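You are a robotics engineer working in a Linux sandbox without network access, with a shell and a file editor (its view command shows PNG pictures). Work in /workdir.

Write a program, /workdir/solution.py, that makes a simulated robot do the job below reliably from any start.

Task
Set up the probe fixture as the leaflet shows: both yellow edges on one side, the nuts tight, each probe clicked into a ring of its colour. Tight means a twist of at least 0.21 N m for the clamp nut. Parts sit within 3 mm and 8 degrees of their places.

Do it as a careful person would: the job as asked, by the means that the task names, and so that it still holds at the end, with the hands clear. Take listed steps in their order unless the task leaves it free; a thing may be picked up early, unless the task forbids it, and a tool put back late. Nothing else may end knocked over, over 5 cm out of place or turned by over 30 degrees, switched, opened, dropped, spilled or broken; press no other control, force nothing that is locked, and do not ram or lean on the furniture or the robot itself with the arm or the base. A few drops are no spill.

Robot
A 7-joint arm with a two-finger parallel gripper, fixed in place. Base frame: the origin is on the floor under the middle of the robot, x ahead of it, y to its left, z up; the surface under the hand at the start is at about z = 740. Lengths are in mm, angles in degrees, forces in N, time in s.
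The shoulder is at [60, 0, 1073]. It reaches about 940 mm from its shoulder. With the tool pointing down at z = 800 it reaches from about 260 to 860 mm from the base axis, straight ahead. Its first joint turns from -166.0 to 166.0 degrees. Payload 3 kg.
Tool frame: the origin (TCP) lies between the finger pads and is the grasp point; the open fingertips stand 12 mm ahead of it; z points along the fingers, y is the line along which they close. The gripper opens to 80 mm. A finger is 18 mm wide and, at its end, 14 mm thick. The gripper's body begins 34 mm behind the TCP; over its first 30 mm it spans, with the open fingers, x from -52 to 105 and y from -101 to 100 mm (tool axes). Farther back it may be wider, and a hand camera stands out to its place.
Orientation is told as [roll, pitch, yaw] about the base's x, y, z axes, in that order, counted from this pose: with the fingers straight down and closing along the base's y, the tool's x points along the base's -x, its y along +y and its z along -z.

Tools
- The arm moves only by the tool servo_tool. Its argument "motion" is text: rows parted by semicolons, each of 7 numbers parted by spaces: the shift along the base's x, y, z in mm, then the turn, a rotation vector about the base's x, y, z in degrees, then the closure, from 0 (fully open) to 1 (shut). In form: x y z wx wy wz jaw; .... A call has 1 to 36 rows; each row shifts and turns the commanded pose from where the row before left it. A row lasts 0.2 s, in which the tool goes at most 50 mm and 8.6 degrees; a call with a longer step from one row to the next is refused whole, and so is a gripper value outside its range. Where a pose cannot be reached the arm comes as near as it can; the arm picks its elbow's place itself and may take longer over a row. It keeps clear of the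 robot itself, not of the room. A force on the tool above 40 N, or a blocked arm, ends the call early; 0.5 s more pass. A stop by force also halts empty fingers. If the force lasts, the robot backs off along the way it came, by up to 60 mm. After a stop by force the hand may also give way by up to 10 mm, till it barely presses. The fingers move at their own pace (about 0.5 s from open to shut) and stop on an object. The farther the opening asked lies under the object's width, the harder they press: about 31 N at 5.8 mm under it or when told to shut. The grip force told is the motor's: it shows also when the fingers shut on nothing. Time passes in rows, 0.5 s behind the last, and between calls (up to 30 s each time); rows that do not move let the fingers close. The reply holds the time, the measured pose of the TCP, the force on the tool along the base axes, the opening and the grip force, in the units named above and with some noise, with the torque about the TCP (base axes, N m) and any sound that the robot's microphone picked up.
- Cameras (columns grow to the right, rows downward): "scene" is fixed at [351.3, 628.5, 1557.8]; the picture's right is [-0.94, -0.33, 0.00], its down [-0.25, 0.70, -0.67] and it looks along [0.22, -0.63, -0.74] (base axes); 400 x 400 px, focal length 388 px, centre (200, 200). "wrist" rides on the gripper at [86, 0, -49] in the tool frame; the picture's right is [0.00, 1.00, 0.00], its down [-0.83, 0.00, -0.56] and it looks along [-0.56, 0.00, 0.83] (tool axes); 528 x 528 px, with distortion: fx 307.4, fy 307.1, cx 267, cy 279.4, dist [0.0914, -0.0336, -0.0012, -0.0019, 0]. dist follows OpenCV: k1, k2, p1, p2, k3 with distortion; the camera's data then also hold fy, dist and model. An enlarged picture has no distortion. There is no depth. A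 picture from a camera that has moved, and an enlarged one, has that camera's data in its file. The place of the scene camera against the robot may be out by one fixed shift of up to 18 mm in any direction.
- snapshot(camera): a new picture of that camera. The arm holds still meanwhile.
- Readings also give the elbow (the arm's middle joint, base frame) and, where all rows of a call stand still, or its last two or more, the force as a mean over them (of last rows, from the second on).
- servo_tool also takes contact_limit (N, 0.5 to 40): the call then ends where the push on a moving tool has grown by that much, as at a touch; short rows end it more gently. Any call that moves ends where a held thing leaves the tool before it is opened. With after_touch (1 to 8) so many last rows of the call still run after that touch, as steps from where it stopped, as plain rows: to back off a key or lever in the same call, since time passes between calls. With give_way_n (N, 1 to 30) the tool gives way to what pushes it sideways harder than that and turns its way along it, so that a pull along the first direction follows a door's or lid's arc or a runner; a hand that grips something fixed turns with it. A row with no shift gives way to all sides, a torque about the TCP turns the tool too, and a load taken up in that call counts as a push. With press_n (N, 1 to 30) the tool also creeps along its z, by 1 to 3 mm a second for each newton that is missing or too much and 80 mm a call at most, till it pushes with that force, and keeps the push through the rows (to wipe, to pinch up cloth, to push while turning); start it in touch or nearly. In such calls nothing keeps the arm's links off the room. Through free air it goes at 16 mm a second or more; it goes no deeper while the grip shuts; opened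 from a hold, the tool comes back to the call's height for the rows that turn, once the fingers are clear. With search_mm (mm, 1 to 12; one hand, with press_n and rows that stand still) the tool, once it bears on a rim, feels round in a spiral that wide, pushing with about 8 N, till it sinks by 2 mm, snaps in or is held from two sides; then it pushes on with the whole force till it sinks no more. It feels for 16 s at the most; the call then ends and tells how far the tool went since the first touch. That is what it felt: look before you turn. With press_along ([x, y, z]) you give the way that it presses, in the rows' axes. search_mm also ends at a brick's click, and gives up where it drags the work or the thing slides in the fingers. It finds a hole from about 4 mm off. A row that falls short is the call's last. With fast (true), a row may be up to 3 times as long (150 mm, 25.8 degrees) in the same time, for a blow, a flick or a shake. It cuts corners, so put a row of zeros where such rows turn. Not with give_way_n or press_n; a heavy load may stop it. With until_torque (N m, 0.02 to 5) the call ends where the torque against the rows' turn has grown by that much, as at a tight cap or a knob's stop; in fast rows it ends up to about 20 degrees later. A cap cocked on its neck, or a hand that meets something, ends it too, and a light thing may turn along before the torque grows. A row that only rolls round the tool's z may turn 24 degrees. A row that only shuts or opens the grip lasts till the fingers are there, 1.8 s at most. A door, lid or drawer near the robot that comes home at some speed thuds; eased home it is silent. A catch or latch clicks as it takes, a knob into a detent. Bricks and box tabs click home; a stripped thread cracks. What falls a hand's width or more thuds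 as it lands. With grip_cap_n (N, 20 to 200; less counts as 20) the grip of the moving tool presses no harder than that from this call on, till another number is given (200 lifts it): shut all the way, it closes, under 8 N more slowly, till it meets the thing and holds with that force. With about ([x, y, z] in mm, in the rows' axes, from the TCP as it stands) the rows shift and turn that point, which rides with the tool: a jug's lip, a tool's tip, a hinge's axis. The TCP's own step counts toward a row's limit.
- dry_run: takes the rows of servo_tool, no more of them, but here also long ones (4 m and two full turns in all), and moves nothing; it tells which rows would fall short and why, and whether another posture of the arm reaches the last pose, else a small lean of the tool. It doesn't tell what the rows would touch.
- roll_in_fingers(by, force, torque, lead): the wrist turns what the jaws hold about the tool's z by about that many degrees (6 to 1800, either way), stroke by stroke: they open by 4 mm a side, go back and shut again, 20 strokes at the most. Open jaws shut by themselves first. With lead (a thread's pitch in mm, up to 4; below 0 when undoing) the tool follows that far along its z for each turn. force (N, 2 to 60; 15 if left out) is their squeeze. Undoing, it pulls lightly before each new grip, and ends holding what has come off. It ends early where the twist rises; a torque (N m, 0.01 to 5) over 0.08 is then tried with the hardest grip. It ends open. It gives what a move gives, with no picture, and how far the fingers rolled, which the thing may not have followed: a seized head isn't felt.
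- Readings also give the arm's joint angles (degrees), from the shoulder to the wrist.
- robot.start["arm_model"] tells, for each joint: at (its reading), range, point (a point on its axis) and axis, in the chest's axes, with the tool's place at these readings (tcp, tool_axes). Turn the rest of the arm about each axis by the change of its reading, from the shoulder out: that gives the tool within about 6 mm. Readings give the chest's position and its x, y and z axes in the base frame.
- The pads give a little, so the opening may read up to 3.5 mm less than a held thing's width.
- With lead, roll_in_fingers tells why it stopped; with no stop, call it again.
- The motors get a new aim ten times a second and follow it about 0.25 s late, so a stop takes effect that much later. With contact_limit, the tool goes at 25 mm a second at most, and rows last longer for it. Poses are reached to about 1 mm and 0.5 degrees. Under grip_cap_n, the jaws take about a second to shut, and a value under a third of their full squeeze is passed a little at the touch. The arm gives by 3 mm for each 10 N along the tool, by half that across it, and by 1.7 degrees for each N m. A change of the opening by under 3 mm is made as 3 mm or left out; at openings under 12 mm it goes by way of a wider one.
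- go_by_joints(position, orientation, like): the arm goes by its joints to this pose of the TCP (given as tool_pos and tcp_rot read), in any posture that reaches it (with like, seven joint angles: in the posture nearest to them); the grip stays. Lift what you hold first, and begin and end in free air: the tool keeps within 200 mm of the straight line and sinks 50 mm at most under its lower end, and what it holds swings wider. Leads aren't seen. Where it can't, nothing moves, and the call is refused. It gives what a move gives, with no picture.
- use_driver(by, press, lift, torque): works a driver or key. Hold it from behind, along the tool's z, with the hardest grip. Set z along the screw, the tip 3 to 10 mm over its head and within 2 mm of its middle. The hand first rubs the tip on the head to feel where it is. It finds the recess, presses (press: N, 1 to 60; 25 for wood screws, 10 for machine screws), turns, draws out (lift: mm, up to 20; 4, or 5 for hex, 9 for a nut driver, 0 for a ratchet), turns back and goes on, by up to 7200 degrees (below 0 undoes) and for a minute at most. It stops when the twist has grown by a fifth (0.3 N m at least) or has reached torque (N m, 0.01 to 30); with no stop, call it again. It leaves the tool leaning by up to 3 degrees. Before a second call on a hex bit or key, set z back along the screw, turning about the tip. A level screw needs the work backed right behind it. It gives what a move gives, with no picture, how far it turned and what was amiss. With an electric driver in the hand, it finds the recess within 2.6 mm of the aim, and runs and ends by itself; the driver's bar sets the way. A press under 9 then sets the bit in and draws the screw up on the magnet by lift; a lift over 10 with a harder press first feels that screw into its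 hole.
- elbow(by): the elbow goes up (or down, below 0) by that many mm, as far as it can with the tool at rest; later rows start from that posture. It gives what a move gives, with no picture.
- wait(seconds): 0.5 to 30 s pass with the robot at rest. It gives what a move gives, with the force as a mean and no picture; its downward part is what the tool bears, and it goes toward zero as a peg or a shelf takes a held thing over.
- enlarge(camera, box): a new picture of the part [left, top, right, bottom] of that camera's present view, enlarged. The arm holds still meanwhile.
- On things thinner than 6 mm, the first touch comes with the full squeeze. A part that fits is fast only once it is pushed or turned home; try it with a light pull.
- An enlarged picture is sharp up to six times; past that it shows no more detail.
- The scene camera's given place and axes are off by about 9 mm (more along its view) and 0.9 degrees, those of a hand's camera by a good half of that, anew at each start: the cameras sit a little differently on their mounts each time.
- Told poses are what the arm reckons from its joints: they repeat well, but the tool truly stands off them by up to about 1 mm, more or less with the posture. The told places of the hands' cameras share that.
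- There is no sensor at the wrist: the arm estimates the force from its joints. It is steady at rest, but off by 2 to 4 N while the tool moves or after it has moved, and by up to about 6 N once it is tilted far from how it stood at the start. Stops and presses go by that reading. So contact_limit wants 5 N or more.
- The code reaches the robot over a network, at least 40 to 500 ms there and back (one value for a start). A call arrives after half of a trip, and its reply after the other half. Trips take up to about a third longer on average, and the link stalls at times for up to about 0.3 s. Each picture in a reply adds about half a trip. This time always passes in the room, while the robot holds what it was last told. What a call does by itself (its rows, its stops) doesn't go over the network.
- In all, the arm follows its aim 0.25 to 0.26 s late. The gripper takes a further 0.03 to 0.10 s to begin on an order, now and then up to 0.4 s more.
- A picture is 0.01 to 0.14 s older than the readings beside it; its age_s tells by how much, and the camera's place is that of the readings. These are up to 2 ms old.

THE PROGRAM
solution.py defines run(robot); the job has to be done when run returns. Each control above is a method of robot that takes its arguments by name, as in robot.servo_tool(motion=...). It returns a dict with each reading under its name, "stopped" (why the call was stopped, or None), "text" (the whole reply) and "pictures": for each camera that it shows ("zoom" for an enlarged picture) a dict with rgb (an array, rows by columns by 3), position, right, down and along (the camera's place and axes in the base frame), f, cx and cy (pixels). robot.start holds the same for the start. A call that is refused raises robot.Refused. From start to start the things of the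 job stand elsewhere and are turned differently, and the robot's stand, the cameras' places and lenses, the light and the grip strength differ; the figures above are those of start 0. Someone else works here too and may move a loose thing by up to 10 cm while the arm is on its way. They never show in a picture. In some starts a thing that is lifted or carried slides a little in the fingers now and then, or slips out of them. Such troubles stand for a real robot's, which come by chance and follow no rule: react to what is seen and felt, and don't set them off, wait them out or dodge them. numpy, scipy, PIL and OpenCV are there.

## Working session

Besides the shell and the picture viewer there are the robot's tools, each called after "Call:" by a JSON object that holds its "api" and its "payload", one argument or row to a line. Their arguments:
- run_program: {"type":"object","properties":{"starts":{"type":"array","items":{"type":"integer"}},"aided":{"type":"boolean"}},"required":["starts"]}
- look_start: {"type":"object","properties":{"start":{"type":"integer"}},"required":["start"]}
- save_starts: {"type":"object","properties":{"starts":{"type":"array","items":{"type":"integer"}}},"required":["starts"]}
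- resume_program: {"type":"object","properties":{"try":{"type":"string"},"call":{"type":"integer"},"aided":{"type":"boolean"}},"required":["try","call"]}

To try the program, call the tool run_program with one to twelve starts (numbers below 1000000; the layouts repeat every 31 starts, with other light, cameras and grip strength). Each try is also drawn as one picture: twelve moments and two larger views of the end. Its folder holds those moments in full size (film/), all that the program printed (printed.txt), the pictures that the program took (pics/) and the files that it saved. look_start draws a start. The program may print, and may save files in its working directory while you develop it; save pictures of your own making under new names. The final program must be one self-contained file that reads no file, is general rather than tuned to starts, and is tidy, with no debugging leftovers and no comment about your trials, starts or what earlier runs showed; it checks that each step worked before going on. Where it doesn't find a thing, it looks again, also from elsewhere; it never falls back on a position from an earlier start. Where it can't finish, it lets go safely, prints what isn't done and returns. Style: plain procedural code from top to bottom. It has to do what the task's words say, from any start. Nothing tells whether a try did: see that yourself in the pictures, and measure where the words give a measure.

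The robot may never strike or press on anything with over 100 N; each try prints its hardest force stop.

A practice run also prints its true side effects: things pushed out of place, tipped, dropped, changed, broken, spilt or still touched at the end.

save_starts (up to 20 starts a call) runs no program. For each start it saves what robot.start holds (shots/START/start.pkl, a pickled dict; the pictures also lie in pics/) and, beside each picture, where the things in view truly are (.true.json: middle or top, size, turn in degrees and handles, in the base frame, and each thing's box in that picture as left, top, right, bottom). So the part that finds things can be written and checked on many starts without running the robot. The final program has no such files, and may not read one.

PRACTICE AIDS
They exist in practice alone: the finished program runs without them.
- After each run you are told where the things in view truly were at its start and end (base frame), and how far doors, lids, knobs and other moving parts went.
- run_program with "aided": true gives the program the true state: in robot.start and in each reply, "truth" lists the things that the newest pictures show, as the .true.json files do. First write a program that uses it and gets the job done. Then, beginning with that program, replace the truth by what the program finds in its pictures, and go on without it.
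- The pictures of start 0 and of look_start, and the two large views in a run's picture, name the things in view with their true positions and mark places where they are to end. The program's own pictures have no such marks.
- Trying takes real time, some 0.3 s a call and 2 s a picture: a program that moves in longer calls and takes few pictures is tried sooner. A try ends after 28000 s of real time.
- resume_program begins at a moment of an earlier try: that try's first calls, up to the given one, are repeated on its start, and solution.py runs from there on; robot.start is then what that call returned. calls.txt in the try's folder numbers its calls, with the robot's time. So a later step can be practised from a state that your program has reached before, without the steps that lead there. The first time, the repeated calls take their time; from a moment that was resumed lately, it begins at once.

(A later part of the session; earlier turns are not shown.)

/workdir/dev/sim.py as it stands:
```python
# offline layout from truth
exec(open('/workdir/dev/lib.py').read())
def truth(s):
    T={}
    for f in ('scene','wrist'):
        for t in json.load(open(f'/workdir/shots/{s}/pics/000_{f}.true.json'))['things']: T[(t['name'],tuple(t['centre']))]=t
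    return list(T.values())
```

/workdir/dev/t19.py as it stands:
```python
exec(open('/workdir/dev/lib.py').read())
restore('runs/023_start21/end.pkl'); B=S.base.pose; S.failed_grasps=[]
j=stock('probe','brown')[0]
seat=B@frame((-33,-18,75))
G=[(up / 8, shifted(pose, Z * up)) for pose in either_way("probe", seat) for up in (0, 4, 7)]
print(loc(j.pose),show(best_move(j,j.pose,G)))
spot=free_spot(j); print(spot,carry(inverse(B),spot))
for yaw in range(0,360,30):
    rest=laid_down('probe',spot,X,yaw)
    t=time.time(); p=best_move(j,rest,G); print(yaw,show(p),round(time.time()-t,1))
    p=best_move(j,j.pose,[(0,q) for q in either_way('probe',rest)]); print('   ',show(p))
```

```bash
cd /workdir && cat src/70_job*
```

```text
# ---------------------------------------------------------------- picking and placing

# How far above its seat a thing first meets what guides it there.
ENTRY = {"jaw": DOWEL_TOP - DECK, "unit": 20, "tube": POST_TOP - DECK, "plate": POST_TOP - PLATE_FOOT,
         "nut": POST_TOP - PLATE_TOP}
THREAD, PITCH, TWIST = 7.0, 1.25, 0.35
SOCKET_DEPTH, CLICK_FORCE = 10.0, 24.0
TRIES = 8


def close_view(points):
    return take(np.vstack([points + 8, points - 8]))


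def settle(goal):
    for _ in range(3):
        miss = goal[:3, 3] - hand()[:3, 3]
        if np.hypot(*miss[:2]) < 0.4 and is_at(goal, 1.5, 0.5):
            break
        move(shifted(goal, -0.1 * unit(miss)), step=3, swing=1)


def lower(goal, limit=8, step=5.0):
    """Goes to a pose below, stopping at a touch; tells how far above it the hand has stopped."""
    move(goal, step=step, contact_limit=limit)
    return hand()[2, 3] - goal[2, 3]


def rise(by):
    move(shifted(hand(), Z * by), step=15)


def holds():
    return S.held is not None and -4.5 < S.reading["gripper_width"] - S.held_width < 2.5


def pick(thing, plan):
    S.opening = min(plan.width + 2 * PLAY + np.clip(plan.spare - 1, 0, 8), FULL_OPENING)
    back = standoff(plan.hand, S.opening)
    travel(shifted(plan.hand, back))
    view = close_view(carry(plan.source, skin(thing.kind)))
    pose, score = fit(thing.kind, plan.source, [view], [3, 3, 0.2, 0.3, 0.3, 4], [2.5, 1.5, 1, 0.7],
                      models_but(thing), roam=6)
    S.failed_grasps.append(plan.hand)
    if score < 0.45:
        raise Trouble(f"the {thing.kind} is no longer where it was")
    goal = pose @ inverse(plan.source) @ plan.hand
    if thing.kind in ROUND and abs(pose[2, 2]) > 0.9:
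        goal = shifted(plan.hand, carry(pose, MIDDLES[thing.kind]) - carry(plan.source, MIDDLES[thing.kind]))
    goal[2, 3] += max(CLEARANCE - headroom(carry(goal, corners(finger_solids(S.opening)))), 0)
    thing.pose = pose
    settle(shifted(goal, back))
    if lower(goal) > 2.0:
        move(shifted(goal, back), step=15)
        survey(*search_plan(middle_of(thing))[0])
        raise Trouble(f"the fingers met something beside the {thing.kind}")
    miss = carry(inverse(hand()), goal[:3, 3]) * [1, 0, 1]
    S.held, S.held_width, S.grip = thing, plan.width, shifted(inverse(plan.hand) @ plan.source, miss)
    set_fingers(0)
    if holds():
        rise(30)
    if not holds():
        raise Trouble(f"the fingers did not keep the {thing.kind}")
    S.failed_grasps.pop()


def measure_grip(view):
    """Measures how the thing sits between the fingers; tells if that has worked."""
    kind, at = S.held.kind, hand_in(view)
    ways = np.kron(np.eye(2), at[:3, :3]) @ np.diag([2, 0.15, 2, 0.6, 4, 0.3])
    best = (None, 0.0)
    for slide, swing, roam in [(0, 0, 0), *product((0, 7, 14), (0, 8, -8, 18, -18, 30, -30), [8])]:
        guess = shifted(at, -Z * slide) @ frame(axes=turn(Y * swing)) @ S.grip
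        guess = shifted(guess, at[:3, 1] * at[2, 1] * slide)
        best = max(best, fit(kind, guess, [view], ways, [2, 1.2, 0.8, 0.5], roam=roam), key=lambda item: item[1])
        if best[1] > 0.7:
            break
    if best[1] > 0.5:
        S.grip = inverse(at) @ best[0]
    return best[1] > 0.5 and holds()


def let_go():
    thing, S.held = S.held, None
    if thing:
        thing.pose = hand() @ S.grip
        width = max(S.reading["gripper_width"], S.held_width)
        spare = gap(finger_solids(width, PLAY), hand(), surroundings(thing), 9)
        set_fingers(width + 2 * PLAY + np.clip(spare - 1, 0, 6))
    move(shifted(hand(), standoff(hand(), S.opening)), step=15)


def put_down(goal):
    travel(shifted(goal, Z * 20) @ inverse(S.grip))
    measure_grip(close_view(carry(hand() @ S.grip, skin(S.held.kind))))
    at = goal @ inverse(S.grip)
    at[2, 3] += max(CLEARANCE - headroom(carry(at, corners(finger_solids(S.held_width)))), 0)
    lower(at, step=3)
    let_go()


def find_again(thing):
    """Seeks a thing that has got away, and makes it the next of its kind to be dealt with."""
    forget(thing)
    locate(thing.kind, thing.colour, middle_of(thing), stock(thing.kind, thing.colour, SURE)).merit = URGENT


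def fetch(thing, goals):
    """Gets a thing into the hand in a grasp that suits one of the goals, and gives that goal."""
    kind, upright = thing.kind, thing.kind == "nut"
    for turns in range(4):
        plan = best_move(thing, thing.pose, goals, upright)
        detour = by_way_of_table(thing, goals, upright) if plan.cost > (6 if turns else 3.2) else plan
        if np.isinf(min(plan.cost, detour.cost)):
            thing.merit = SURE + 0.01
            S.things = [other for other in S.things if other.merit > SURE]
            raise Trouble(f"the hand cannot get at the {kind}")
        if plan.cost <= detour.cost:
            pick(thing, plan)
            return plan.goal
        pick(thing, detour)
        put_down(detour.goal)
        if not examine(thing):
            find_again(thing)
            break
    raise Trouble(f"the {kind} does not lie as it was put down")


def fixture_top():
    return next((thing for thing in S.things if thing.kind == "plate" and not thing.loose), S.base)


def follow_fixture(roam):
    """Looks where the fixture stands now, as the work may push it a little, and notes that for all its parts."""
    top = fixture_top()
    view = take(carry(top.pose, 1.1 * corners(MODELS[top.kind][:1])))
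    seen, score = fit(top.kind, top.pose, [view], [3, 3, 0.3, 0, 0, 1.5], [2.5, 2, 1.5, 1], models_but(top), roam)
    if score > 0.55:
        change = shifted(seen, Z * (top.pose[2, 3] - seen[2, 3])) @ inverse(top.pose)
        for thing in S.things:
            if thing is S.base or thing.kind in MIDDLES and not thing.loose:
                thing.pose = change @ thing.pose


def line_up(goal, entry):
    """Looks at the held thing just over what guides it to its goal; gives the hand's pose for the goal."""
    thing, top = S.held, fixture_top()
    travel(shifted(goal, Z * (entry + 14)) @ inverse(S.grip))
    view = close_view(np.vstack([carry(hand() @ S.grip, skin(thing.kind)), around(goal[:3, 3] + Z * entry, 25)]))
    if not measure_grip(view):
        raise Trouble(f"the {thing.kind} has slipped")
    thing.pose = hand() @ S.grip
    seen, score = fit(top.kind, top.pose, [view], [0.6, 0.6, 0.5, 0, 0, 0.2], [2, 1.5, 1, 0.7], models_but(top))
    return (seen @ inverse(top.pose) @ goal if score > 0.45 else goal) @ inverse(S.grip)


def sink(at, entry):
    """Lowers the held thing towards a pose for as long as it yields; tells if it has got there."""
    over = shifted(at, Z * (entry + 3))
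    move(raised(hand(), over[2, 3]), over, step=5, swing=2)
    settle(over)
    left, before = entry + 3, np.inf
    while 1.5 < left < before - 1:
        entered = left < entry - 4
        before, stage = left, -2 if entered else entry - 6
        left = stage + lower(shifted(at, Z * stage), step=3.5 if entered else 1.5)
        if entered and left > max(before - 1, 2):
            stay(2, press_n=8, search_mm=2, press_along=[0, 0, -1])
            left = hand()[2, 3] - at[2, 3]
    return left < 2 and holds()


def insert(goal, entry):
    """Lowers the held thing to its goal, trying beside it where it bears on a rim; gives the hand's pose there."""
    for reach in (0, 1.5, 2.7):
        at = line_up(goal, entry)
        for aside in [0 * X] + [turn(Z * yaw) @ X * reach for yaw in range(0, 360, 60) if reach]:
            if holds() and sink(shifted(at, aside), entry):
                return frame((*hand()[:2, 3], at[2, 3]), at[:3, :3])
        move(raised(hand(), at[2, 3] + entry + 14), step=8)
    raise Trouble(f"the {S.held.kind} does not go in")


def as_it_lies(thing, seat):
    return min(either_way(thing.kind, seat), key=lambda pose: np.linalg.norm(turn_between(thing.pose, pose)))


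def lies_at(thing, seat, above=2.3):
    """Whether a thing is known to be in its seat, or no higher over it than told."""
    seat = as_it_lies(thing, seat)
    off = middle_of(thing) - carry(seat, MIDDLES[thing.kind])
    askew = max(angle(thing.pose[:3, k], seat[:3, k]) for k in ([2] if thing.kind in ROUND else [0, 2]))
    return np.hypot(*off[:2]) < 4 and -5 < off[2] < above and askew < 6


def confirm(thing, place):
    """Looks whether a thing sits at its place on the base; if not, it is the next to be dealt with again."""
    size = np.linalg.norm(skin(thing.kind) - MIDDLES[thing.kind], axis=1).max()
    view = look(middle_of(thing), size + 15, 170 + size, 32, subject=thing)
    follow_fixture(5)
    seat = as_it_lies(thing, S.base.pose @ place)
    thing.pose, score = max((fit(thing.kind, shifted(seat, Z * up), [view], [0.6, 0.6, 3, 2, 2, 1], [3, 2, 1.2, 0.8],
                                 models_but(thing)) for up in (0, 4, 8, 12)), key=lambda item: item[1])
    if score < 0.5 or not lies_at(thing, seat):
        thing.merit = URGENT
        raise Trouble(f"the {thing.kind} does not sit in its place")
    thing.pose, thing.loose, thing.merit = seat, False, 1.0


def mount(kind, place):
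    thing, seat = locate(kind, None), S.base.pose @ place
    if not lies_at(thing, seat):
        insert(fetch(thing, [(0, pose) for pose in either_way(kind, seat)]), ENTRY[kind])
        let_go()
    confirm(thing, place)


def hover(place, yaws, opening):
    """Brings the fingers plumb over a place, at the easiest of some yaws; gives their pose at the place."""
    scene = surroundings(*[thing for thing in S.things if thing.loose])
    poses = [frame(place, attitude(bearing(S.base.pose[:3, 0]) + yaw)) for yaw in yaws]
    at = min(poses, key=lambda pose: hand_cost(shifted(pose, Z * 3), opening, scene)[0])
    S.opening = opening
    travel(shifted(at, Z * 30))
    settle(shifted(at, Z * 30))
    return at


def run_down(nut, seat):
    """Turns a nut down its post till the twist rises; tells if it has."""
    place = np.array([*nut.pose[:2, 3], seat[2, 3] + 18.5])
    if lower(hover(place, range(0, 360, 30), 42)) > 3:
        return False
    for _ in range(7):
        settle(frame(place, attitude(yaw_and_lean(hand(), 0)[0])))
        reply = keep(S.robot.roll_in_fingers(by=900, force=15, torque=TWIST, lead=PITCH))
        S.opening = reply["gripper_width"]
        if reply["stopped"]:
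            return "twist" in reply["stopped"]
    return False


def screw_on(place):
    nut, seat = locate("nut", None), S.base.pose @ place
    if not lies_at(nut, seat, THREAD + 3):
        goal = fetch(nut, [(0, pose) for pose in either_way("nut", seat)])
        insert(shifted(goal, Z * THREAD), ENTRY["nut"] - THREAD)
        let_go()
    nut.merit = URGENT
    tight = run_down(nut, seat)
    rise(40)
    if not tight:
        raise Trouble("the nut does not get tight")
    nut.pose = seat
    confirm(nut, place)


def snaps(at):
    """Pushes firmly down to a pose; tells if something was heard to snap home."""
    return "snap" in move(shifted(at, -Z * 9), step=2, contact_limit=CLICK_FORCE)["text"]


def press_home(seat):
    at = hover(carry(seat, (0, 0, PROBE_LENGTH + 12)), (90, -90), 0)
    if lower(shifted(at, Z * SOCKET_DEPTH)) < 4:
        snaps(at)
    rise(35)


def plug(colour, place):
    probe, seat, home = locate("probe", colour), S.base.pose @ place, False
    if not lies_at(probe, seat, SOCKET_DEPTH + 4):
        goal = fetch(probe, [(up / 8, shifted(pose, Z * up))
                             for pose in either_way("probe", seat) for up in (0, 4, 7, SOCKET_DEPTH)])
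        up = goal[2, 3] - seat[2, 3]
        at = insert(shifted(goal, Z * (SOCKET_DEPTH - up)), PIN_LENGTH - SOCKET_DEPTH)
        at = shifted(at, Z * (up - SOCKET_DEPTH))
        home = up < 1 and snaps(at)
        lower(at, step=3)
        let_go()
    if not home:
        press_home(seat)
    probe.pose = seat
    confirm(probe, place)


def set_down():
    """Puts down on the table whatever is still between the fingers, and opens them."""
    if S.held and S.opening == 0 and S.reading["gripper_width"] > 1:
        rise(30)
        pose = hand() @ S.grip
        pose = shifted(pose, free_spot(S.held) - carry(pose, MIDDLES[S.held.kind]) * [1, 1, 0])
        put_down(shifted(pose, Z * (S.table - carry(pose, skin(S.held.kind))[:, 2].min())))
    elif S.held:
        let_go()


def recover():
    """Frees the hand, finds what it held, and looks whether the fixture has been pushed."""
    thing = S.held
    if thing:
        set_down()
        find_again(thing)
    if S.things:
        look(carry(fixture_top().pose, Z * 10), 110, 290, 16)
        follow_fixture(20)


def attempt(step, *arguments):
    """Takes a step, and takes it anew after a mishap."""
    for tries in range(TRIES):
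        try:
            if tries:
                recover()
            return step(*arguments)
        except (Trouble, S.robot.Refused) as mishap:
            reason = str(mishap)
    raise Trouble(reason)


def begin(robot):
    start = robot.start
    S.robot, S.reading, S.reading_offset, S.opening = robot, start, np.zeros(6), FULL_OPENING
    S.lens, S.mount_error = start["pictures"]["wrist"], np.eye(4)
    S.shoulder = np.add(start["arm_model"]["point"][1], start["chest position"])
    S.table, S.signatures, S.things, S.held, S.duds, S.failed_grasps = 740.0, {}, [], None, [], []


def get_bearings():
    S.things, S.mount_error = [], np.eye(4)
    S.base, overview = find_base()
    find_leaflet([overview] + calibrate(S.base, overview))
    take_stock()


def build(todo):
    """Takes the leaflet's steps in their order, striking each from the list."""
    attempt(get_bearings)
    for side in SIDES:
        attempt(mount, "jaw", flat_frame(side * DOWEL_X, 0, DECK, 90 + 90 * side))
    todo.pop(0)
    attempt(mount, "unit", frame(Z * DECK))
    todo.pop(0)
    for side in SIDES:
        attempt(mount, "tube", frame((side * POST_X, 0, DECK)))
    todo.pop(0)
    attempt(mount, "plate", frame(Z * PLATE_FOOT))
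    todo.pop(0)
    for side in SIDES:
        attempt(screw_on, frame((side * POST_X, 0, PLATE_TOP)))
    todo.pop(0)
    for colour, x, y in RINGS:
        attempt(plug, colour, frame((x, y, PLATE_TOP - PIN_LENGTH)))
        todo.pop(0)


def withdraw():
    """Sets down whatever is still held, and takes the hand well clear."""
    try:
        set_down()
    except (Trouble, S.robot.Refused):
        if holds():
            lower(shifted(hand(), Z * (S.table - hand()[2, 3])))
        let_go()
    move(raised(hand(), S.table + 260))


def run(robot):
    todo = ["jaws", "unit", "tubes", "plate", "nuts"] + [f"{colour} probe" for colour, _, _ in RINGS]
    begin(robot)
    try:
        build(todo)
    except Trouble as trouble:
        print(f"Not done: {', '.join(todo)}; {trouble}.")
    withdraw()
```

```bash
cd /workdir && cat src/50_detect*; cat dev/lib.py dev/log.py dev/t19.py dev/sim.py; ls runs/024*
```

```text
# ---------------------------------------------------------------- spotting things in a picture
# Colours are told against the table's own: (warmth, greenness, log brightness) and their spreads.

COLOURS = {
    "yellow": ((1.3, 0.3, -0.25), (0.5, 0.25, 0.6)),
    "steel": ((-0.1, 0.0, -0.3), (0.15, 0.1, 0.7)),
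    "board": ((-0.84, -0.1, -0.75), (0.25, 0.07, 0.6)),
    "white": ((0.0, -0.005, 0.17), (0.14, 0.08, 0.4)),
    "tan": ((0.32, 0.06, -0.1), (0.14, 0.07, 0.5)),
    "brass": ((0.65, 0.11, -0.35), (0.33, 0.09, 0.7)),
    "hole": ((0.0, 0.0, -1.8), (1.2, 0.35, 1.2)),
    "grey": ((-0.1, -0.02, -0.33), (0.22, 0.08, 0.5)),
    "black": ((-0.06, -0.03, -1.35), (0.25, 0.12, 0.55)),
    "brown": ((0.62, -0.12, -0.88), (0.28, 0.11, 0.6)),
    "blue": ((-1.08, -0.21, -0.6), (0.26, 0.08, 0.55)),
    "red": ((1.22, -0.58, -0.7), (0.45, 0.25, 0.6)),
}
PROBE_COLOURS = ("grey", "black", "brown", "blue", "red")


def tones(rgb):
    rgb = (rgb + 4) / (S.table_colour + 4)
    red, green, blue = np.moveaxis(rgb, -1, 0)
    light = rgb.mean(-1)
    return np.stack([(red - blue) / light, (green - (red + blue) / 2) / light, np.log(light)], -1).astype(np.float32)


def likeness(tone, colour):
    middle, width = np.float32(COLOURS[colour])
    return 1 / (1 + np.sum(((tone - middle) / width) ** 2, -1) ** 2)


def plain_colour(image):
    """The colour of the table: of the brighter half of a picture, but for the blue boards."""
    pixels = image.reshape(-1, 3)[::7].astype(float)
    grey = pixels[pixels[:, 2] <= max(1.7, np.percentile(pixels[:, 2] / (pixels[:, 0] + 1), 5)) * (pixels[:, 0] + 1)]
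    return np.median(grey[grey.sum(1) >= np.median(grey.sum(1))], axis=0)


def on_level(eye, points, height):
    """Where the rays from an eye through points meet a level plane."""
    return eye + (points - eye) * (height - eye[2]) / (points[..., 2:] - eye[2])


def chart(view, middle, half, grain):
    """A picture laid out on the level plane through middle, with maps of its edges by direction."""
    ticks = np.arange(-half, half + grain / 4, grain / 2)
    grid = middle + np.stack(np.broadcast_arrays(ticks[:, None], ticks[None], 0.0), -1)
    pixels = project(view, grid)
    image = cv2.GaussianBlur(sample(view.image, pixels), (0, 0), 0.6)
    inside = in_picture(view, pixels[::2, ::2])
    cues = {k: cv2.dilate(edges[::2, ::2] * inside, np.ones((3, 3), np.uint8))
            for k, edges in enumerate(edge_maps(image))}
    tone = tones(image[::2, ::2])
    for colour in COLOURS:
        cues[colour] = (likeness(tone, colour) * inside).astype(np.float32)
    return SimpleNamespace(cues=cues, corner=grid[0, 0], grain=grain, middle=middle, eye=camera(view)[:3, 3])


def surface(solids, eye, points):
    """What the rays from an eye through points meet first: the places and their colours."""
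    depth = np.array([entry(solid, eye, points) for solid in solids])
    hit = np.isfinite(depth.min(0))
    colours = np.array([solid.colour for solid in solids])[depth.argmin(0)]
    return eye + (points - eye)[hit] * depth.min(0)[hit, None], colours[hit]


def thinned(items, count):
    return items[np.linspace(0, len(items) - 1, min(count, len(items))).astype(int)]


def signature(kind, up, level, band):
    """The edges and colours that a thing shows from above, within a band about a level."""
    solids = MODELS[kind]
    eye = solids[0].middle + up * 1e5
    points, ways = visible_edges(solids, eye, 1.0)
    near = thinned(np.flatnonzero(np.abs(points @ up - level) <= band), 60)
    sides = axis_frame(np.zeros(3), up)[:3, :2]
    flat = points @ sides
    probes = np.random.default_rng(0).uniform(flat.min(0), flat.max(0), (4000, 2)) @ sides.T
    places, colours = surface(solids, eye, probes)
    inner = np.min(np.linalg.norm((places @ sides)[:, None] - flat, axis=2), 1) > 1.0
    inner &= np.abs(places @ up - level) <= band
    patches = {c: places[inner & (colours == c)][:14] for c in COLOURS if np.any(inner & (colours == c))}
    return points[near], ways[near], patches


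def sweep(sheet, sign, poses, centre):
    """For each place on a chart, how well a signature matches in the best of the given poses."""
    points, ways, patches = sign
    size = len(sheet.cues[0])
    pad = int(1.6 * np.linalg.norm(points - centre, axis=1).max() / sheet.grain) + 2
    cues = {key: np.pad(sheet.cues[key], pad) for key in [*range(12), *patches]}
    best, which = np.zeros((size, size), np.float32), np.zeros((size, size), int)

    def total(keys, cells):
        summed = np.zeros((size, size), np.float32)
        for key, (i, j) in zip(keys, np.clip(np.round(cells).astype(int) + pad, 0, 2 * pad)):
            summed += cues[key][i:i + size, j:j + size]
        return summed / len(cells)

    for index, pose in enumerate(poses):
        placed = shifted(pose, on_level(sheet.eye, sheet.middle, carry(pose, centre)[2]) - carry(pose, centre))

        def cells(p):
            return (on_level(sheet.eye, carry(placed, p), sheet.middle[2]) - sheet.middle)[:, :2] / sheet.grain

        along = cells(points + ways) - cells(points)
        score = total(edge_bin(along), cells(points))
        for colour, places in patches.items():
            score *= (0.1 + 0.9 * total([colour] * len(places), cells(places))) ** (1 / len(patches))
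        which[score > best] = index
        best = np.maximum(best, score)
    return best, which


def spot(sheet, kind, up, level, band, poses, count, least):
    """The most likely poses of a thing on a chart: the given poses, moved to where they match."""
    key = (kind, tuple(np.round(up, 2)))
    if key not in S.signatures:
        S.signatures[key] = signature(kind, up, level, band)
    centre = S.signatures[key][0].mean(0)
    best, which = sweep(sheet, S.signatures[key], poses, centre)
    peaks = np.argwhere((best >= cv2.dilate(best, np.ones((7, 7), np.uint8))) & (best > least))
    found = []
    for i, j in sorted(peaks, key=lambda cell: -best[tuple(cell)])[:count]:
        pose = poses[which[i, j]]
        here = carry(pose, centre)
        there = on_level(sheet.eye, sheet.corner + sheet.grain * np.array([i, j, 0]), here[2])
        found.append((float(best[i, j]), shifted(pose, there - here)))
    return found


def colour_match(kind, pose, views, others=()):
    """How well a thing's faces show their colours, and the colour of a probe's body."""
    solids = MODELS[kind]
    spots = np.random.default_rng(0).uniform(-0.6, 0.6, (40, 3))
    spots = np.vstack([solid.middle + spots * solid.half for solid in solids])
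    tone, colours = np.zeros((0, 3)), np.zeros(0, str)
    for view in views:
        places, names = surface(solids, carry(inverse(pose), camera(view)[:3, 3]), spots)
        pixels = project(view, carry(pose, places))
        seen = in_picture(view, pixels) & unobstructed(view, carry(pose, places), list(others))
        tone = np.vstack([tone, tones(sample(view.image, pixels[None])[0])[seen]])
        colours = np.append(colours, names[seen])
    shares = [likeness(tone[colours == c], c).mean() for c in COLOURS if np.sum(colours == c) > 4]
    body = None
    if np.sum(colours == "body") > 4:
        share, body = max((likeness(tone[colours == "body"], c).mean(), c) for c in PROBE_COLOURS)
        shares.append(share)
    return (float(np.exp(np.mean(np.log(np.add(shares, 0.02))))) if shares else 0.0), body


def turned_about(pose, step, span=360):
    return [frame(axes=turn(Z * yaw)) @ pose for yaw in np.arange(0, span, step)]


def likely_headings():
    """Headings to look along for the fixture, first those where the scene camera sees the blue boards."""
    picture = S.robot.start["pictures"]["scene"]
    S.table_colour = plain_colour(picture["rgb"])
    rows_at, columns_at = np.nonzero(likeness(tones(picture["rgb"].astype(float)), "board") > 0.5)
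    rays = (np.outer(columns_at - picture["cx"], picture["right"])
            + np.outer(rows_at - picture["cy"], picture["down"]) + picture["f"] * picture["along"])
    places = on_level(picture["position"], picture["position"] + rays, S.table)
    area = np.linalg.norm(places - picture["position"], axis=1) ** 3
    area *= np.abs(np.linalg.norm((places - S.shoulder)[:, :2], axis=1) - 680) < 260
    first = float(np.clip(bearing(area @ (places - S.shoulder)), -90, 90))
    return [h for h in first + np.array([0, 35, -35, 70, -70, 105, -105]) if abs(h) < 125]
import pickle,json,time,glob,sys,os
from scipy.optimize import least_squares
src=''.join(open(m).read() for m in sorted(glob.glob('/workdir/src/*.py')))
exec(src)
from PIL import Image
np.set_printoptions(suppress=True,precision=2,linewidth=160)
def init():
    S.shoulder=np.array([60,0,1073.]); S.table=740.; S.signatures={}; S.mount_error=np.eye(4); S.reading_offset=np.zeros(6)
init()
def load(path):
    d=pickle.load(open(path,'rb'))
    V=[]
    for v in d['views']:
        v=SimpleNamespace(**v); v.raw=v.image; v.image=cv2.GaussianBlur(v.raw.astype(np.float32),(0,0),0.9); V.append(v)
    d['views']=V
    return d
def draw(view,items,scale=2,step=2.0,img=None):
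    im=cv2.resize(view.raw,None,fx=scale,fy=scale,interpolation=cv2.INTER_CUBIC) if img is None else img
    eye=camera(view)[:3,3]
    for it in items:
        kind,pose=it[:2]; col=it[2] if len(it)>2 else (255,0,255)
        p,_=visible_edges(MODELS[kind],carry(inverse(pose),eye),step)
        for q in (project(view,carry(pose,p))+0.5)*scale-0.5:
            if 0<=q[0]<im.shape[1] and 0<=q[1]<im.shape[0]: im[int(round(q[1])):int(round(q[1]))+1,int(round(q[0])):int(round(q[0]))+1]=col
    return im
def montage(ims,cols,out,size=None):
    if size: ims=[cv2.resize(i,(size,size),interpolation=cv2.INTER_AREA) for i in ims]
    while len(ims)%cols: ims.append(np.zeros_like(ims[0]))
    Image.fromarray(np.vstack([np.hstack(ims[i:i+cols]) for i in range(0,len(ims),cols)])).save(out)
def restore(path):
    init(); vars(S).update(pickle.load(open(path,'rb')))
def loc(T): Q=inverse(S.base.pose)@T; return f'{Q[:3,3].round(1)} z{Q[:3,2].round(2)} yaw{bearing(Q[:3,0]):.0f}'
def show(p): return (round(p.cost,2),p.hand is not None and (p.width,round(p.spare,1),loc(p.hand),loc(p.goal@inverse(p.source)@p.hand)))
def why(pose,width,scene):
    so=finger_solids(width,PLAY)
    return np.array([*posture(pose)[:2],gap(so,pose,scene,9),headroom(carry(pose,corners(so))),gap(HAND_BODY,pose,scene,14),headroom(carry(pose,corners(HAND_BODY[:-1])))]).round(1)
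import pickle,time,sys,traceback
from PIL import Image
np.set_printoptions(suppress=True,precision=2,linewidth=200)
LOG=open('log.txt','w') if __name__!='offline' else sys.stdout
DV=SimpleNamespace(n=0,views=[],truth={},t0=time.time())
def L(*a):
    print(f'[{DV.n}]',*a,file=LOG); LOG.flush()
def loc(T):
    b=getattr(S,'base',None)
    Q=inverse(b.pose)@T if b else T
    return f'{Q[:3,3].round(1)} z{Q[:3,2].round(3)} yaw{bearing(Q[:3,0]):.1f}'
class Spy:
    def __init__(s,r): s.r=r; s.start=r.start; s.Refused=r.Refused
    def __getattr__(s,name):
        f=getattr(s.r,name)
        def call(**k):
            r=f(**k); DV.n+=1
            o={a:b for a,b in k.items() if a!='motion'}
            if name=='go_by_joints': L('   joints',k['like'],r['joint angles'],r['stopped'])
            elif name=='enlarge': DV.raw=r['pictures']['zoom']['rgb']
            elif name=='dry_run':
                if 'short' in r['text']: L('   dry',r['text'][:300])
            elif o or r.get('stopped') or 'sound' in r['text'] or 'hear' in r['text']:
                std=('t:','tool_pos','tcp_rot','contact_force','ft_torque','gripper_width','finger_force','joint angles','elbow','chest','joints allow')
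                extra=' | '.join(l for l in r['text'].split('\n') if l and not l.startswith(std))
                L('  ',name,o,'z',r['tool_pos'][2],'F',r['contact_force'],'w',r['gripper_width'],extra[:400])
            return r
        return call
def wrap(name,after):
    f=globals()[name]
    def g(*a,**k):
        try: r=f(*a,**k)
        except (Trouble,S.robot.Refused) as e:
            if not getattr(e,'told',0): L('TROUBLE in',name,e,'hand',loc(hand()),S.reading['joint angles']); e.told=1
            raise
        after(r,*a,**k); return r
    globals()[name]=g
def _take(v,*a,**k):
    v.raw=DV.raw; v.n=DV.n; DV.views.append(v)
wrap('take',_take)
def overlay(v,items,name):
    im=cv2.resize(v.raw,None,fx=1.5,fy=1.5,interpolation=cv2.INTER_CUBIC); eye=camera(v)[:3,3]
    for kind,pose in items:
        p,_=visible_edges(MODELS[kind],carry(inverse(pose),eye),.6 if kind in MIDDLES else 2)
        for q in np.round((project(v,carry(pose,p))+.5)*1.5-.5).astype(int):
            if 0<=q[0]<792 and 0<=q[1]<792: im[q[1],q[0]]=(0,255,0)
    Image.fromarray(im).save(f'o{v.n:03d}_{name}.jpg',quality=90)
def allthings(): return [(t.kind,t.pose) for t in S.things if t.kind!='leaflet']
def _fit(r,kind,pose,views,*a,**k):
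    who=sys._getframe(2).f_code.co_name
    if who in('judged','calibrate','find_base','find_board','<listcomp>'): return
    if who=='line_up': L(' guide',kind,(r[0][:3,3]-pose[:3,3]).round(2),round(r[1],2)); overlay(views[0],[(kind,r[0]),(S.held.kind,S.held.pose)],'insert'); return
    if who=='<genexpr>': who='confirm'
    m=MIDDLES.get(kind,(0,0,0)); d=carry(r[0],m)-carry(pose,m); w=turn_between(pose,r[0])
    if who=='measure_grip': R=hand()[:3,:3]; d=d@R; w=w@R
    L(' fit',who,kind,round(r[1],2),'d',d.round(2),'w',w.round(1)); overlay(views[0],[(kind,r[0])],who)
wrap('fit',_fit)
wrap('calibrate',lambda r,b,o:L('calibrate',b.pose[:3,3].round(1),round(bearing(b.pose[:3,0]),2),S.mount_error[:3,3].round(1)))
wrap('find_leaflet',lambda r,v:L('leaflet',loc(S.things[-1].pose)))
def _survey(r,*a,**k):
    L('survey',carry(inverse(S.base.pose),a[0]).round(),*a[1:],' '.join(f'{t.colour or t.kind}:{100*t.merit:.0f}' for t in S.things if t.loose)); overlay(DV.views[-1],allthings(),'survey')
wrap('survey',_survey)
def _ex(r,t):
    L('examine',t.kind,t.colour,r,round(t.merit,2),loc(t.pose))
    for v in DV.views[-2:]: overlay(v,allthings()+[(t.kind,t.pose)],'examine')
wrap('examine',_ex)
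_pick=pick
def pick(thing,plan):
    L('pick',thing.kind,'cost',round(plan.cost,2),'w',plan.width,'spare',round(plan.spare,1),'hand',loc(plan.hand),'-> ',loc(plan.goal@inverse(plan.source)@plan.hand))
    return _pick(thing,plan)
wrap('pick',lambda r,*a:L(' picked w',S.reading['gripper_width'],'F',S.reading['contact_force'],S.reading['finger_force']))
wrap('settle',lambda r,g:L(' settle',(hand()[:3,3]-g[:3,3]).round(2),turn_between(g,hand()).round(2)))
wrap('sink',lambda r,a,e:L(' sink',r,'left',round(hand()[2,3]-a[2,3],1),'off',(hand()[:2,3]-a[:2,3]).round(2)))
wrap('insert',lambda r,g,*a:L(' inserted, left',round((hand()@S.grip)[2,3]-g[2,3],2)))
wrap('confirm',lambda r,t,s:L(' confirmed',t.kind,loc(t.pose),'cpu',round(time.process_time()),'real',round(time.time()-DV.t0),'t',S.reading['t']))
for n in ('travel','fetch','mount','locate','line_up','put_down','look','screw_on','plug','set_down','get_bearings','recover','hover'): wrap(n,lambda *a,**k:None)
< truncated lines 283-688 >
s0135.pkl
s0168.pkl
s0208.pkl
s0235.pkl
solution.py
views.pkl

runs/024_start21:
calls.txt
end.pkl
film
film.png
log.txt
o018_survey.jpg
o021_survey.jpg
o024_survey.jpg
o027_survey.jpg
o030_survey.jpg
o033_examine.jpg
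o036_examine.jpg
o039_pick.jpg
o046_insert.jpg
o046_measure_grip.jpg
o056_confirm.jpg
o057_follow_fixture.jpg
o060_examine.jpg
o063_examine.jpg
o066_pick.jpg
o075_insert.jpg
o075_measure_grip.jpg
o085_insert.jpg
o085_measure_grip.jpg
o093_confirm.jpg
o094_follow_fixture.jpg
o097_examine.jpg
o100_examine.jpg
o103_pick.jpg
o111_insert.jpg
o111_measure_grip.jpg
o119_confirm.jpg
o120_follow_fixture.jpg
o123_examine.jpg
o126_examine.jpg
o129_pick.jpg
o135_measure_grip.jpg
o141_examine.jpg
o144_examine.jpg
o147_pick.jpg
o154_insert.jpg
o154_measure_grip.jpg
o162_confirm.jpg
o163_follow_fixture.jpg
o166_examine.jpg
o169_examine.jpg
o172_pick.jpg
o181_insert.jpg
o181_measure_grip.jpg
o191_confirm.jpg
o192_follow_fixture.jpg
o195_examine.jpg
o198_examine.jpg
o201_pick.jpg
o212_survey.jpg
o215_examine.jpg
o218_examine.jpg
o222_follow_fixture.jpg
o225_examine.jpg
o228_examine.jpg
o231_pick.jpg
o238_insert.jpg
o238_measure_grip.jpg
o251_confirm.jpg
o252_follow_fixture.jpg
o255_examine.jpg
o258_examine.jpg
o261_pick.jpg
o270_insert.jpg
o270_measure_grip.jpg
o293_confirm.jpg
o294_follow_fixture.jpg
o297_examine.jpg
o300_examine.jpg
o303_pick.jpg
o311_measure_grip.jpg
o317_examine.jpg
o320_examine.jpg
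o323_pick.jpg
o332_insert.jpg
o332_measure_grip.jpg
o355_confirm.jpg
o356_follow_fixture.jpg
o359_examine.jpg
o362_examine.jpg
o365_pick.jpg
o374_measure_grip.jpg
o380_examine.jpg
o383_examine.jpg
o386_pick.jpg
o395_insert.jpg
o395_measure_grip.jpg
o408_confirm.jpg
o409_follow_fixture.jpg
o412_examine.jpg
o415_examine.jpg
o418_pick.jpg
o425_measure_grip.jpg
o431_examine.jpg
o434_examine.jpg
o438_pick.jpg
o447_insert.jpg
o447_measure_grip.jpg
o461_confirm.jpg
o462_follow_fixture.jpg
o465_examine.jpg
o468_examine.jpg
o471_pick.jpg
o480_measure_grip.jpg
o486_examine.jpg
o489_examine.jpg
o492_pick.jpg
o500_insert.jpg
o500_measure_grip.jpg
o510_confirm.jpg
o511_follow_fixture.jpg
o515_examine.jpg
o518_examine.jpg
o521_pick.jpg
o528_measure_grip.jpg
o534_examine.jpg
o537_examine.jpg
o540_pick.jpg
o546_insert.jpg
o546_measure_grip.jpg
o557_confirm.jpg
o558_follow_fixture.jpg
o561_examine.jpg
o564_examine.jpg
o567_pick.jpg
o573_measure_grip.jpg
o579_examine.jpg
o583_examine.jpg
o586_pick.jpg
o595_insert.jpg
o595_measure_grip.jpg
o608_confirm.jpg
o609_follow_fixture.jpg
o613_examine.jpg
o616_examine.jpg
o619_pick.jpg
o626_measure_grip.jpg
o632_examine.jpg
o635_examine.jpg
o638_pick.jpg
o645_insert.jpg
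o645_measure_grip.jpg
o658_confirm.jpg
o659_follow_fixture.jpg
o663_examine.jpg
o666_examine.jpg
o670_follow_fixture.jpg
o673_examine.jpg
o676_examine.jpg
o680_follow_fixture.jpg
o683_examine.jpg
o686_examine.jpg
o690_follow_fixture.jpg
o693_examine.jpg
o696_examine.jpg
o700_follow_fixture.jpg
o703_examine.jpg
o706_examine.jpg
o710_follow_fixture.jpg
o713_examine.jpg
o716_examine.jpg
o720_follow_fixture.jpg
o723_examine.jpg
o726_examine.jpg
o730_follow_fixture.jpg
o733_examine.jpg
o736_examine.jpg
pics
printed.txt
s0030.pkl
s0057.pkl
s0094.pkl
s0120.pkl
s0163.pkl
s0192.pkl
s0252.pkl
s0294.pkl
s0356.pkl
s0409.pkl
s0462.pkl
s0511.pkl
s0558.pkl
s0609.pkl
s0659.pkl
solution.py
views.pkl

runs/024_start25:
calls.txt
end.pkl
film
film.png
log.txt
o018_survey.jpg
o021_survey.jpg
o024_examine.jpg
o027_examine.jpg
o030_pick.jpg
o040_insert.jpg
o040_measure_grip.jpg
o050_confirm.jpg
o051_follow_fixture.jpg
o054_examine.jpg
o057_examine.jpg
o060_pick.jpg
o069_survey.jpg
o072_examine.jpg
o075_examine.jpg
o079_follow_fixture.jpg
o082_examine.jpg
o085_examine.jpg
o088_pick.jpg
o097_insert.jpg
o097_measure_grip.jpg
o106_confirm.jpg
o107_follow_fixture.jpg
o110_examine.jpg
o113_examine.jpg
o116_pick.jpg
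o122_insert.jpg
o122_measure_grip.jpg
o131_confirm.jpg
o132_follow_fixture.jpg
o135_examine.jpg
o138_examine.jpg
o141_pick.jpg
o152_survey.jpg
o155_examine.jpg
o158_examine.jpg
o162_follow_fixture.jpg
o165_examine.jpg
o168_examine.jpg
o171_pick.jpg
o177_insert.jpg
o177_measure_grip.jpg
o186_confirm.jpg
o187_follow_fixture.jpg
o190_examine.jpg
o193_examine.jpg
o196_pick.jpg
o205_insert.jpg
o205_measure_grip.jpg
o214_confirm.jpg
o215_follow_fixture.jpg
o218_examine.jpg
o221_examine.jpg
o224_pick.jpg
o233_insert.jpg
o233_measure_grip.jpg
o241_confirm.jpg
o242_follow_fixture.jpg
o245_examine.jpg
o248_examine.jpg
o251_pick.jpg
o260_insert.jpg
o260_measure_grip.jpg
o284_confirm.jpg
o285_follow_fixture.jpg
o288_examine.jpg
o291_examine.jpg
o294_pick.jpg
o303_measure_grip.jpg
o309_examine.jpg
o312_examine.jpg
o315_pick.jpg
o324_insert.jpg
o324_measure_grip.jpg
o347_confirm.jpg
o348_follow_fixture.jpg
o351_examine.jpg
o354_examine.jpg
o357_pick.jpg
o364_insert.jpg
o364_measure_grip.jpg
o377_confirm.jpg
o378_follow_fixture.jpg
o381_examine.jpg
o384_examine.jpg
o387_pick.jpg
o395_measure_grip.jpg
o401_examine.jpg
o404_examine.jpg
o407_pick.jpg
o415_insert.jpg
o415_measure_grip.jpg
o428_confirm.jpg
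o429_follow_fixture.jpg
o433_examine.jpg
o436_examine.jpg
o439_pick.jpg
o448_measure_grip.jpg
o454_examine.jpg
o457_examine.jpg
o460_pick.jpg
o466_insert.jpg
o466_measure_grip.jpg
o479_confirm.jpg
o480_follow_fixture.jpg
o484_examine.jpg
o487_examine.jpg
o490_pick.jpg
o494_follow_fixture.jpg
o497_examine.jpg
o500_examine.jpg
o503_survey.jpg
o506_examine.jpg
o509_examine.jpg
o512_pick.jpg
o518_measure_grip.jpg
o524_examine.jpg
o527_examine.jpg
o530_pick.jpg
o536_insert.jpg
o536_measure_grip.jpg
o547_confirm.jpg
o548_follow_fixture.jpg
o551_examine.jpg
o554_examine.jpg
o557_pick.jpg
o565_survey.jpg
o568_examine.jpg
o571_examine.jpg
o575_follow_fixture.jpg
o578_examine.jpg
o581_examine.jpg
o584_pick.jpg
o593_measure_grip.jpg
o599_examine.jpg
o602_examine.jpg
o606_pick.jpg
o615_insert.jpg
o615_measure_grip.jpg
o628_confirm.jpg
o629_follow_fixture.jpg
o632_examine.jpg
o635_examine.jpg
o638_pick.jpg
o647_measure_grip.jpg
o653_examine.jpg
o656_examine.jpg
o659_pick.jpg
o666_insert.jpg
o666_measure_grip.jpg
o677_confirm.jpg
o678_follow_fixture.jpg
o682_examine.jpg
o685_examine.jpg
o688_pick.jpg
o700_survey.jpg
o703_examine.jpg
o706_examine.jpg
o710_follow_fixture.jpg
o713_examine.jpg
o716_examine.jpg
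o719_pick.jpg
o727_insert.jpg
o727_measure_grip.jpg
o738_confirm.jpg
o739_follow_fixture.jpg
o742_examine.jpg
o745_examine.jpg
o748_pick.jpg
o757_measure_grip.jpg
o763_examine.jpg
o766_examine.jpg
o769_pick.jpg
o778_insert.jpg
o778_measure_grip.jpg
o788_insert.jpg
o788_measure_grip.jpg
o805_confirm.jpg
o806_follow_fixture.jpg
o810_follow_fixture.jpg
o813_examine.jpg
o816_examine.jpg
o827_confirm.jpg
o828_follow_fixture.jpg
pics
printed.txt
s0021.pkl
s0051.pkl
s0107.pkl
s0132.pkl
s0187.pkl
s0215.pkl
s0242.pkl
s0285.pkl
s0348.pkl
s0378.pkl
s0429.pkl
s0480.pkl
s0548.pkl
s0629.pkl
s0678.pkl
s0739.pkl
s0828.pkl
solution.py
views.pkl

runs/024_start29:
calls.txt
end.pkl
film
film.png
log.txt
o018_survey.jpg
o021_survey.jpg
o024_survey.jpg
o027_survey.jpg
o030_survey.jpg
o033_survey.jpg
o036_survey.jpg
o039_examine.jpg
o042_examine.jpg
o045_pick.jpg
o054_measure_grip.jpg
o060_examine.jpg
o063_examine.jpg
o066_pick.jpg
o074_insert.jpg
o074_measure_grip.jpg
o082_confirm.jpg
o083_follow_fixture.jpg
o086_examine.jpg
o089_examine.jpg
o092_pick.jpg
o101_insert.jpg
o101_measure_grip.jpg
o112_confirm.jpg
o113_follow_fixture.jpg
o116_examine.jpg
o119_examine.jpg
o122_pick.jpg
o128_insert.jpg
o128_measure_grip.jpg
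o139_confirm.jpg
o140_follow_fixture.jpg
o143_examine.jpg
o146_examine.jpg
o149_pick.jpg
o158_insert.jpg
o158_measure_grip.jpg
o168_insert.jpg
o168_measure_grip.jpg
o209_confirm.jpg
o210_follow_fixture.jpg
o213_examine.jpg
o216_examine.jpg
o219_pick.jpg
o228_insert.jpg
o228_measure_grip.jpg
o239_confirm.jpg
o240_follow_fixture.jpg
o243_examine.jpg
o246_examine.jpg
o249_pick.jpg
o258_insert.jpg
o258_measure_grip.jpg
o269_confirm.jpg
o270_follow_fixture.jpg
o274_follow_fixture.jpg
o277_examine.jpg
o280_examine.jpg
o283_pick.jpg
o292_insert.jpg
o292_measure_grip.jpg
o301_confirm.jpg
o302_follow_fixture.jpg
o305_examine.jpg
o308_examine.jpg
o311_pick.jpg
o318_measure_grip.jpg
o324_examine.jpg
o327_examine.jpg
o330_pick.jpg
o338_insert.jpg
o338_measure_grip.jpg
o361_confirm.jpg
o362_follow_fixture.jpg
o365_examine.jpg
o368_examine.jpg
o371_pick.jpg
o378_measure_grip.jpg
o384_examine.jpg
o387_examine.jpg
o390_pick.jpg
o399_insert.jpg
o399_measure_grip.jpg
o422_confirm.jpg
o423_follow_fixture.jpg
o426_examine.jpg
o429_examine.jpg
o432_pick.jpg
o441_insert.jpg
o441_measure_grip.jpg
o453_confirm.jpg
o454_follow_fixture.jpg
o457_examine.jpg
o460_examine.jpg
o463_pick.jpg
o469_insert.jpg
o469_measure_grip.jpg
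o482_confirm.jpg
o483_follow_fixture.jpg
o486_examine.jpg
o489_examine.jpg
o492_pick.jpg
o499_measure_grip.jpg
o505_examine.jpg
o508_examine.jpg
o511_pick.jpg
o518_insert.jpg
o518_measure_grip.jpg
o531_confirm.jpg
o532_follow_fixture.jpg
o535_examine.jpg
o538_examine.jpg
o541_survey.jpg
o544_examine.jpg
o547_examine.jpg
o551_follow_fixture.jpg
o554_examine.jpg
o557_examine.jpg
o560_survey.jpg
o563_survey.jpg
o566_survey.jpg
o569_examine.jpg
o572_examine.jpg
o575_survey.jpg
o578_examine.jpg
o581_examine.jpg
o584_survey.jpg
o587_survey.jpg
o590_examine.jpg
o593_examine.jpg
o596_pick.jpg
o606_insert.jpg
o606_measure_grip.jpg
o619_confirm.jpg
o620_follow_fixture.jpg
o623_examine.jpg
o626_examine.jpg
o629_pick.jpg
o638_insert.jpg
o638_measure_grip.jpg
o651_confirm.jpg
o652_follow_fixture.jpg
o655_examine.jpg
o658_examine.jpg
o661_pick.jpg
o670_measure_grip.jpg
o676_examine.jpg
o680_examine.jpg
o683_pick.jpg
o690_insert.jpg
o690_measure_grip.jpg
o700_confirm.jpg
o701_follow_fixture.jpg
o704_examine.jpg
o707_examine.jpg
o710_pick.jpg
o718_measure_grip.jpg
o724_examine.jpg
o727_examine.jpg
o730_pick.jpg
o734_follow_fixture.jpg
o737_examine.jpg
o740_examine.jpg
o743_survey.jpg
o746_examine.jpg
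o749_examine.jpg
o752_pick.jpg
o762_insert.jpg
o762_measure_grip.jpg
o782_confirm.jpg
o783_follow_fixture.jpg
o786_examine.jpg
o789_examine.jpg
o792_pick.jpg
o798_insert.jpg
o798_measure_grip.jpg
o810_confirm.jpg
o811_follow_fixture.jpg
pics
printed.txt
s0036.pkl
s0083.pkl
s0113.pkl
s0140.pkl
s0210.pkl
s0240.pkl
s0302.pkl
s0362.pkl
s0423.pkl
s0454.pkl
s0483.pkl
s0532.pkl
s0620.pkl
s0652.pkl
s0701.pkl
s0783.pkl
s0811.pkl
solution.py
views.pkl

runs/024_start4:
calls.txt
end.pkl
film
film.png
log.txt
o018_survey.jpg
o021_survey.jpg
o024_survey.jpg
o027_examine.jpg
o030_examine.jpg
o033_pick.jpg
o042_insert.jpg
o042_measure_grip.jpg
o053_confirm.jpg
o054_follow_fixture.jpg
o057_examine.jpg
o060_examine.jpg
o063_pick.jpg
o067_follow_fixture.jpg
o070_examine.jpg
o073_examine.jpg
o076_survey.jpg
o079_examine.jpg
o082_examine.jpg
o085_pick.jpg
o091_insert.jpg
o091_measure_grip.jpg
o099_confirm.jpg
o100_follow_fixture.jpg
o103_examine.jpg
o106_examine.jpg
o109_pick.jpg
o116_insert.jpg
o116_measure_grip.jpg
o124_confirm.jpg
o125_follow_fixture.jpg
o128_examine.jpg
o131_examine.jpg
o134_pick.jpg
o142_survey.jpg
o145_examine.jpg
o148_examine.jpg
o151_survey.jpg
o154_examine.jpg
o157_examine.jpg
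o160_examine.jpg
o163_examine.jpg
o167_follow_fixture.jpg
o170_examine.jpg
o173_examine.jpg
o176_survey.jpg
o179_examine.jpg
o182_examine.jpg
o185_pick.jpg
o194_insert.jpg
o194_measure_grip.jpg
o205_confirm.jpg
o206_follow_fixture.jpg
o209_examine.jpg
o212_examine.jpg
o216_follow_fixture.jpg
o219_examine.jpg
o222_examine.jpg
o225_survey.jpg
o228_examine.jpg
o231_examine.jpg
o234_examine.jpg
o237_examine.jpg
o240_examine.jpg
o243_examine.jpg
o246_survey.jpg
o249_survey.jpg
o252_examine.jpg
o255_examine.jpg
o258_pick.jpg
o265_measure_grip.jpg
o271_examine.jpg
o274_examine.jpg
o277_pick.jpg
o285_insert.jpg
o285_measure_grip.jpg
o297_confirm.jpg
o298_follow_fixture.jpg
o301_examine.jpg
o304_examine.jpg
o308_follow_fixture.jpg
o311_examine.jpg
o314_examine.jpg
o318_follow_fixture.jpg
o321_examine.jpg
o324_examine.jpg
o328_follow_fixture.jpg
o331_examine.jpg
o334_examine.jpg
o338_follow_fixture.jpg
o341_examine.jpg
o344_examine.jpg
o348_follow_fixture.jpg
o351_examine.jpg
o354_examine.jpg
o358_follow_fixture.jpg
o361_examine.jpg
o364_examine.jpg
o367_pick.jpg
o380_survey.jpg
o383_examine.jpg
o386_examine.jpg
o390_follow_fixture.jpg
o393_examine.jpg
o396_examine.jpg
pics
printed.txt
s0024.pkl
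s0054.pkl
s0100.pkl
s0125.pkl
s0206.pkl
s0298.pkl
solution.py
views.pkl

runs/024_start7:
calls.txt
end.pkl
film
film.png
log.txt
o018_survey.jpg
o021_survey.jpg
o024_survey.jpg
o027_survey.jpg
o030_survey.jpg
o033_survey.jpg
o036_examine.jpg
o039_examine.jpg
o043_pick.jpg
o051_insert.jpg
o051_measure_grip.jpg
o062_confirm.jpg
o063_follow_fixture.jpg
o066_examine.jpg
o069_examine.jpg
o072_pick.jpg
o082_insert.jpg
o082_measure_grip.jpg
o091_confirm.jpg
o092_follow_fixture.jpg
o095_examine.jpg
o098_examine.jpg
o101_pick.jpg
o107_insert.jpg
o107_measure_grip.jpg
o116_confirm.jpg
o117_follow_fixture.jpg
o120_examine.jpg
o123_examine.jpg
o126_pick.jpg
o135_insert.jpg
o135_measure_grip.jpg
o143_confirm.jpg
o144_follow_fixture.jpg
o147_examine.jpg
o150_examine.jpg
o153_survey.jpg
o156_examine.jpg
o159_examine.jpg
o162_pick.jpg
o169_measure_grip.jpg
o175_examine.jpg
o178_examine.jpg
o181_pick.jpg
o188_insert.jpg
o188_measure_grip.jpg
o201_confirm.jpg
o202_follow_fixture.jpg
o205_examine.jpg
o208_examine.jpg
o211_pick.jpg
o220_insert.jpg
o220_measure_grip.jpg
o230_confirm.jpg
o231_follow_fixture.jpg
o234_examine.jpg
o237_examine.jpg
o240_pick.jpg
o247_measure_grip.jpg
o253_examine.jpg
o256_examine.jpg
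o259_pick.jpg
o265_insert.jpg
o265_measure_grip.jpg
o290_confirm.jpg
o291_follow_fixture.jpg
o294_examine.jpg
o297_examine.jpg
o300_pick.jpg
o307_insert.jpg
o307_measure_grip.jpg
o334_confirm.jpg
o335_follow_fixture.jpg
o338_examine.jpg
o341_examine.jpg
o345_follow_fixture.jpg
o348_examine.jpg
o351_examine.jpg
o354_pick.jpg
o361_measure_grip.jpg
o367_examine.jpg
o370_examine.jpg
o373_pick.jpg
o383_insert.jpg
o383_measure_grip.jpg
o393_confirm.jpg
o394_follow_fixture.jpg
o397_examine.jpg
o400_examine.jpg
o403_pick.jpg
o412_measure_grip.jpg
o418_examine.jpg
o421_examine.jpg
o424_pick.jpg
o433_insert.jpg
o433_measure_grip.jpg
o443_confirm.jpg
o444_follow_fixture.jpg
o447_examine.jpg
o450_examine.jpg
o453_pick.jpg
o462_measure_grip.jpg
o468_examine.jpg
o471_examine.jpg
o474_pick.jpg
o481_insert.jpg
o481_measure_grip.jpg
o492_confirm.jpg
o493_follow_fixture.jpg
o496_examine.jpg
o499_examine.jpg
o503_follow_fixture.jpg
o506_examine.jpg
o509_examine.jpg
o513_follow_fixture.jpg
o516_examine.jpg
o519_examine.jpg
o523_follow_fixture.jpg
o526_examine.jpg
o529_examine.jpg
o533_follow_fixture.jpg
o536_examine.jpg
o539_examine.jpg
o543_follow_fixture.jpg
o546_examine.jpg
o549_examine.jpg
o553_follow_fixture.jpg
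o556_examine.jpg
o559_examine.jpg
o563_follow_fixture.jpg
o566_examine.jpg
o569_examine.jpg
pics
printed.txt
s0033.pkl
s0063.pkl
s0092.pkl
s0117.pkl
s0144.pkl
s0202.pkl
s0231.pkl
s0291.pkl
s0335.pkl
s0394.pkl
s0444.pkl
s0493.pkl
solution.py
views.pkl
```

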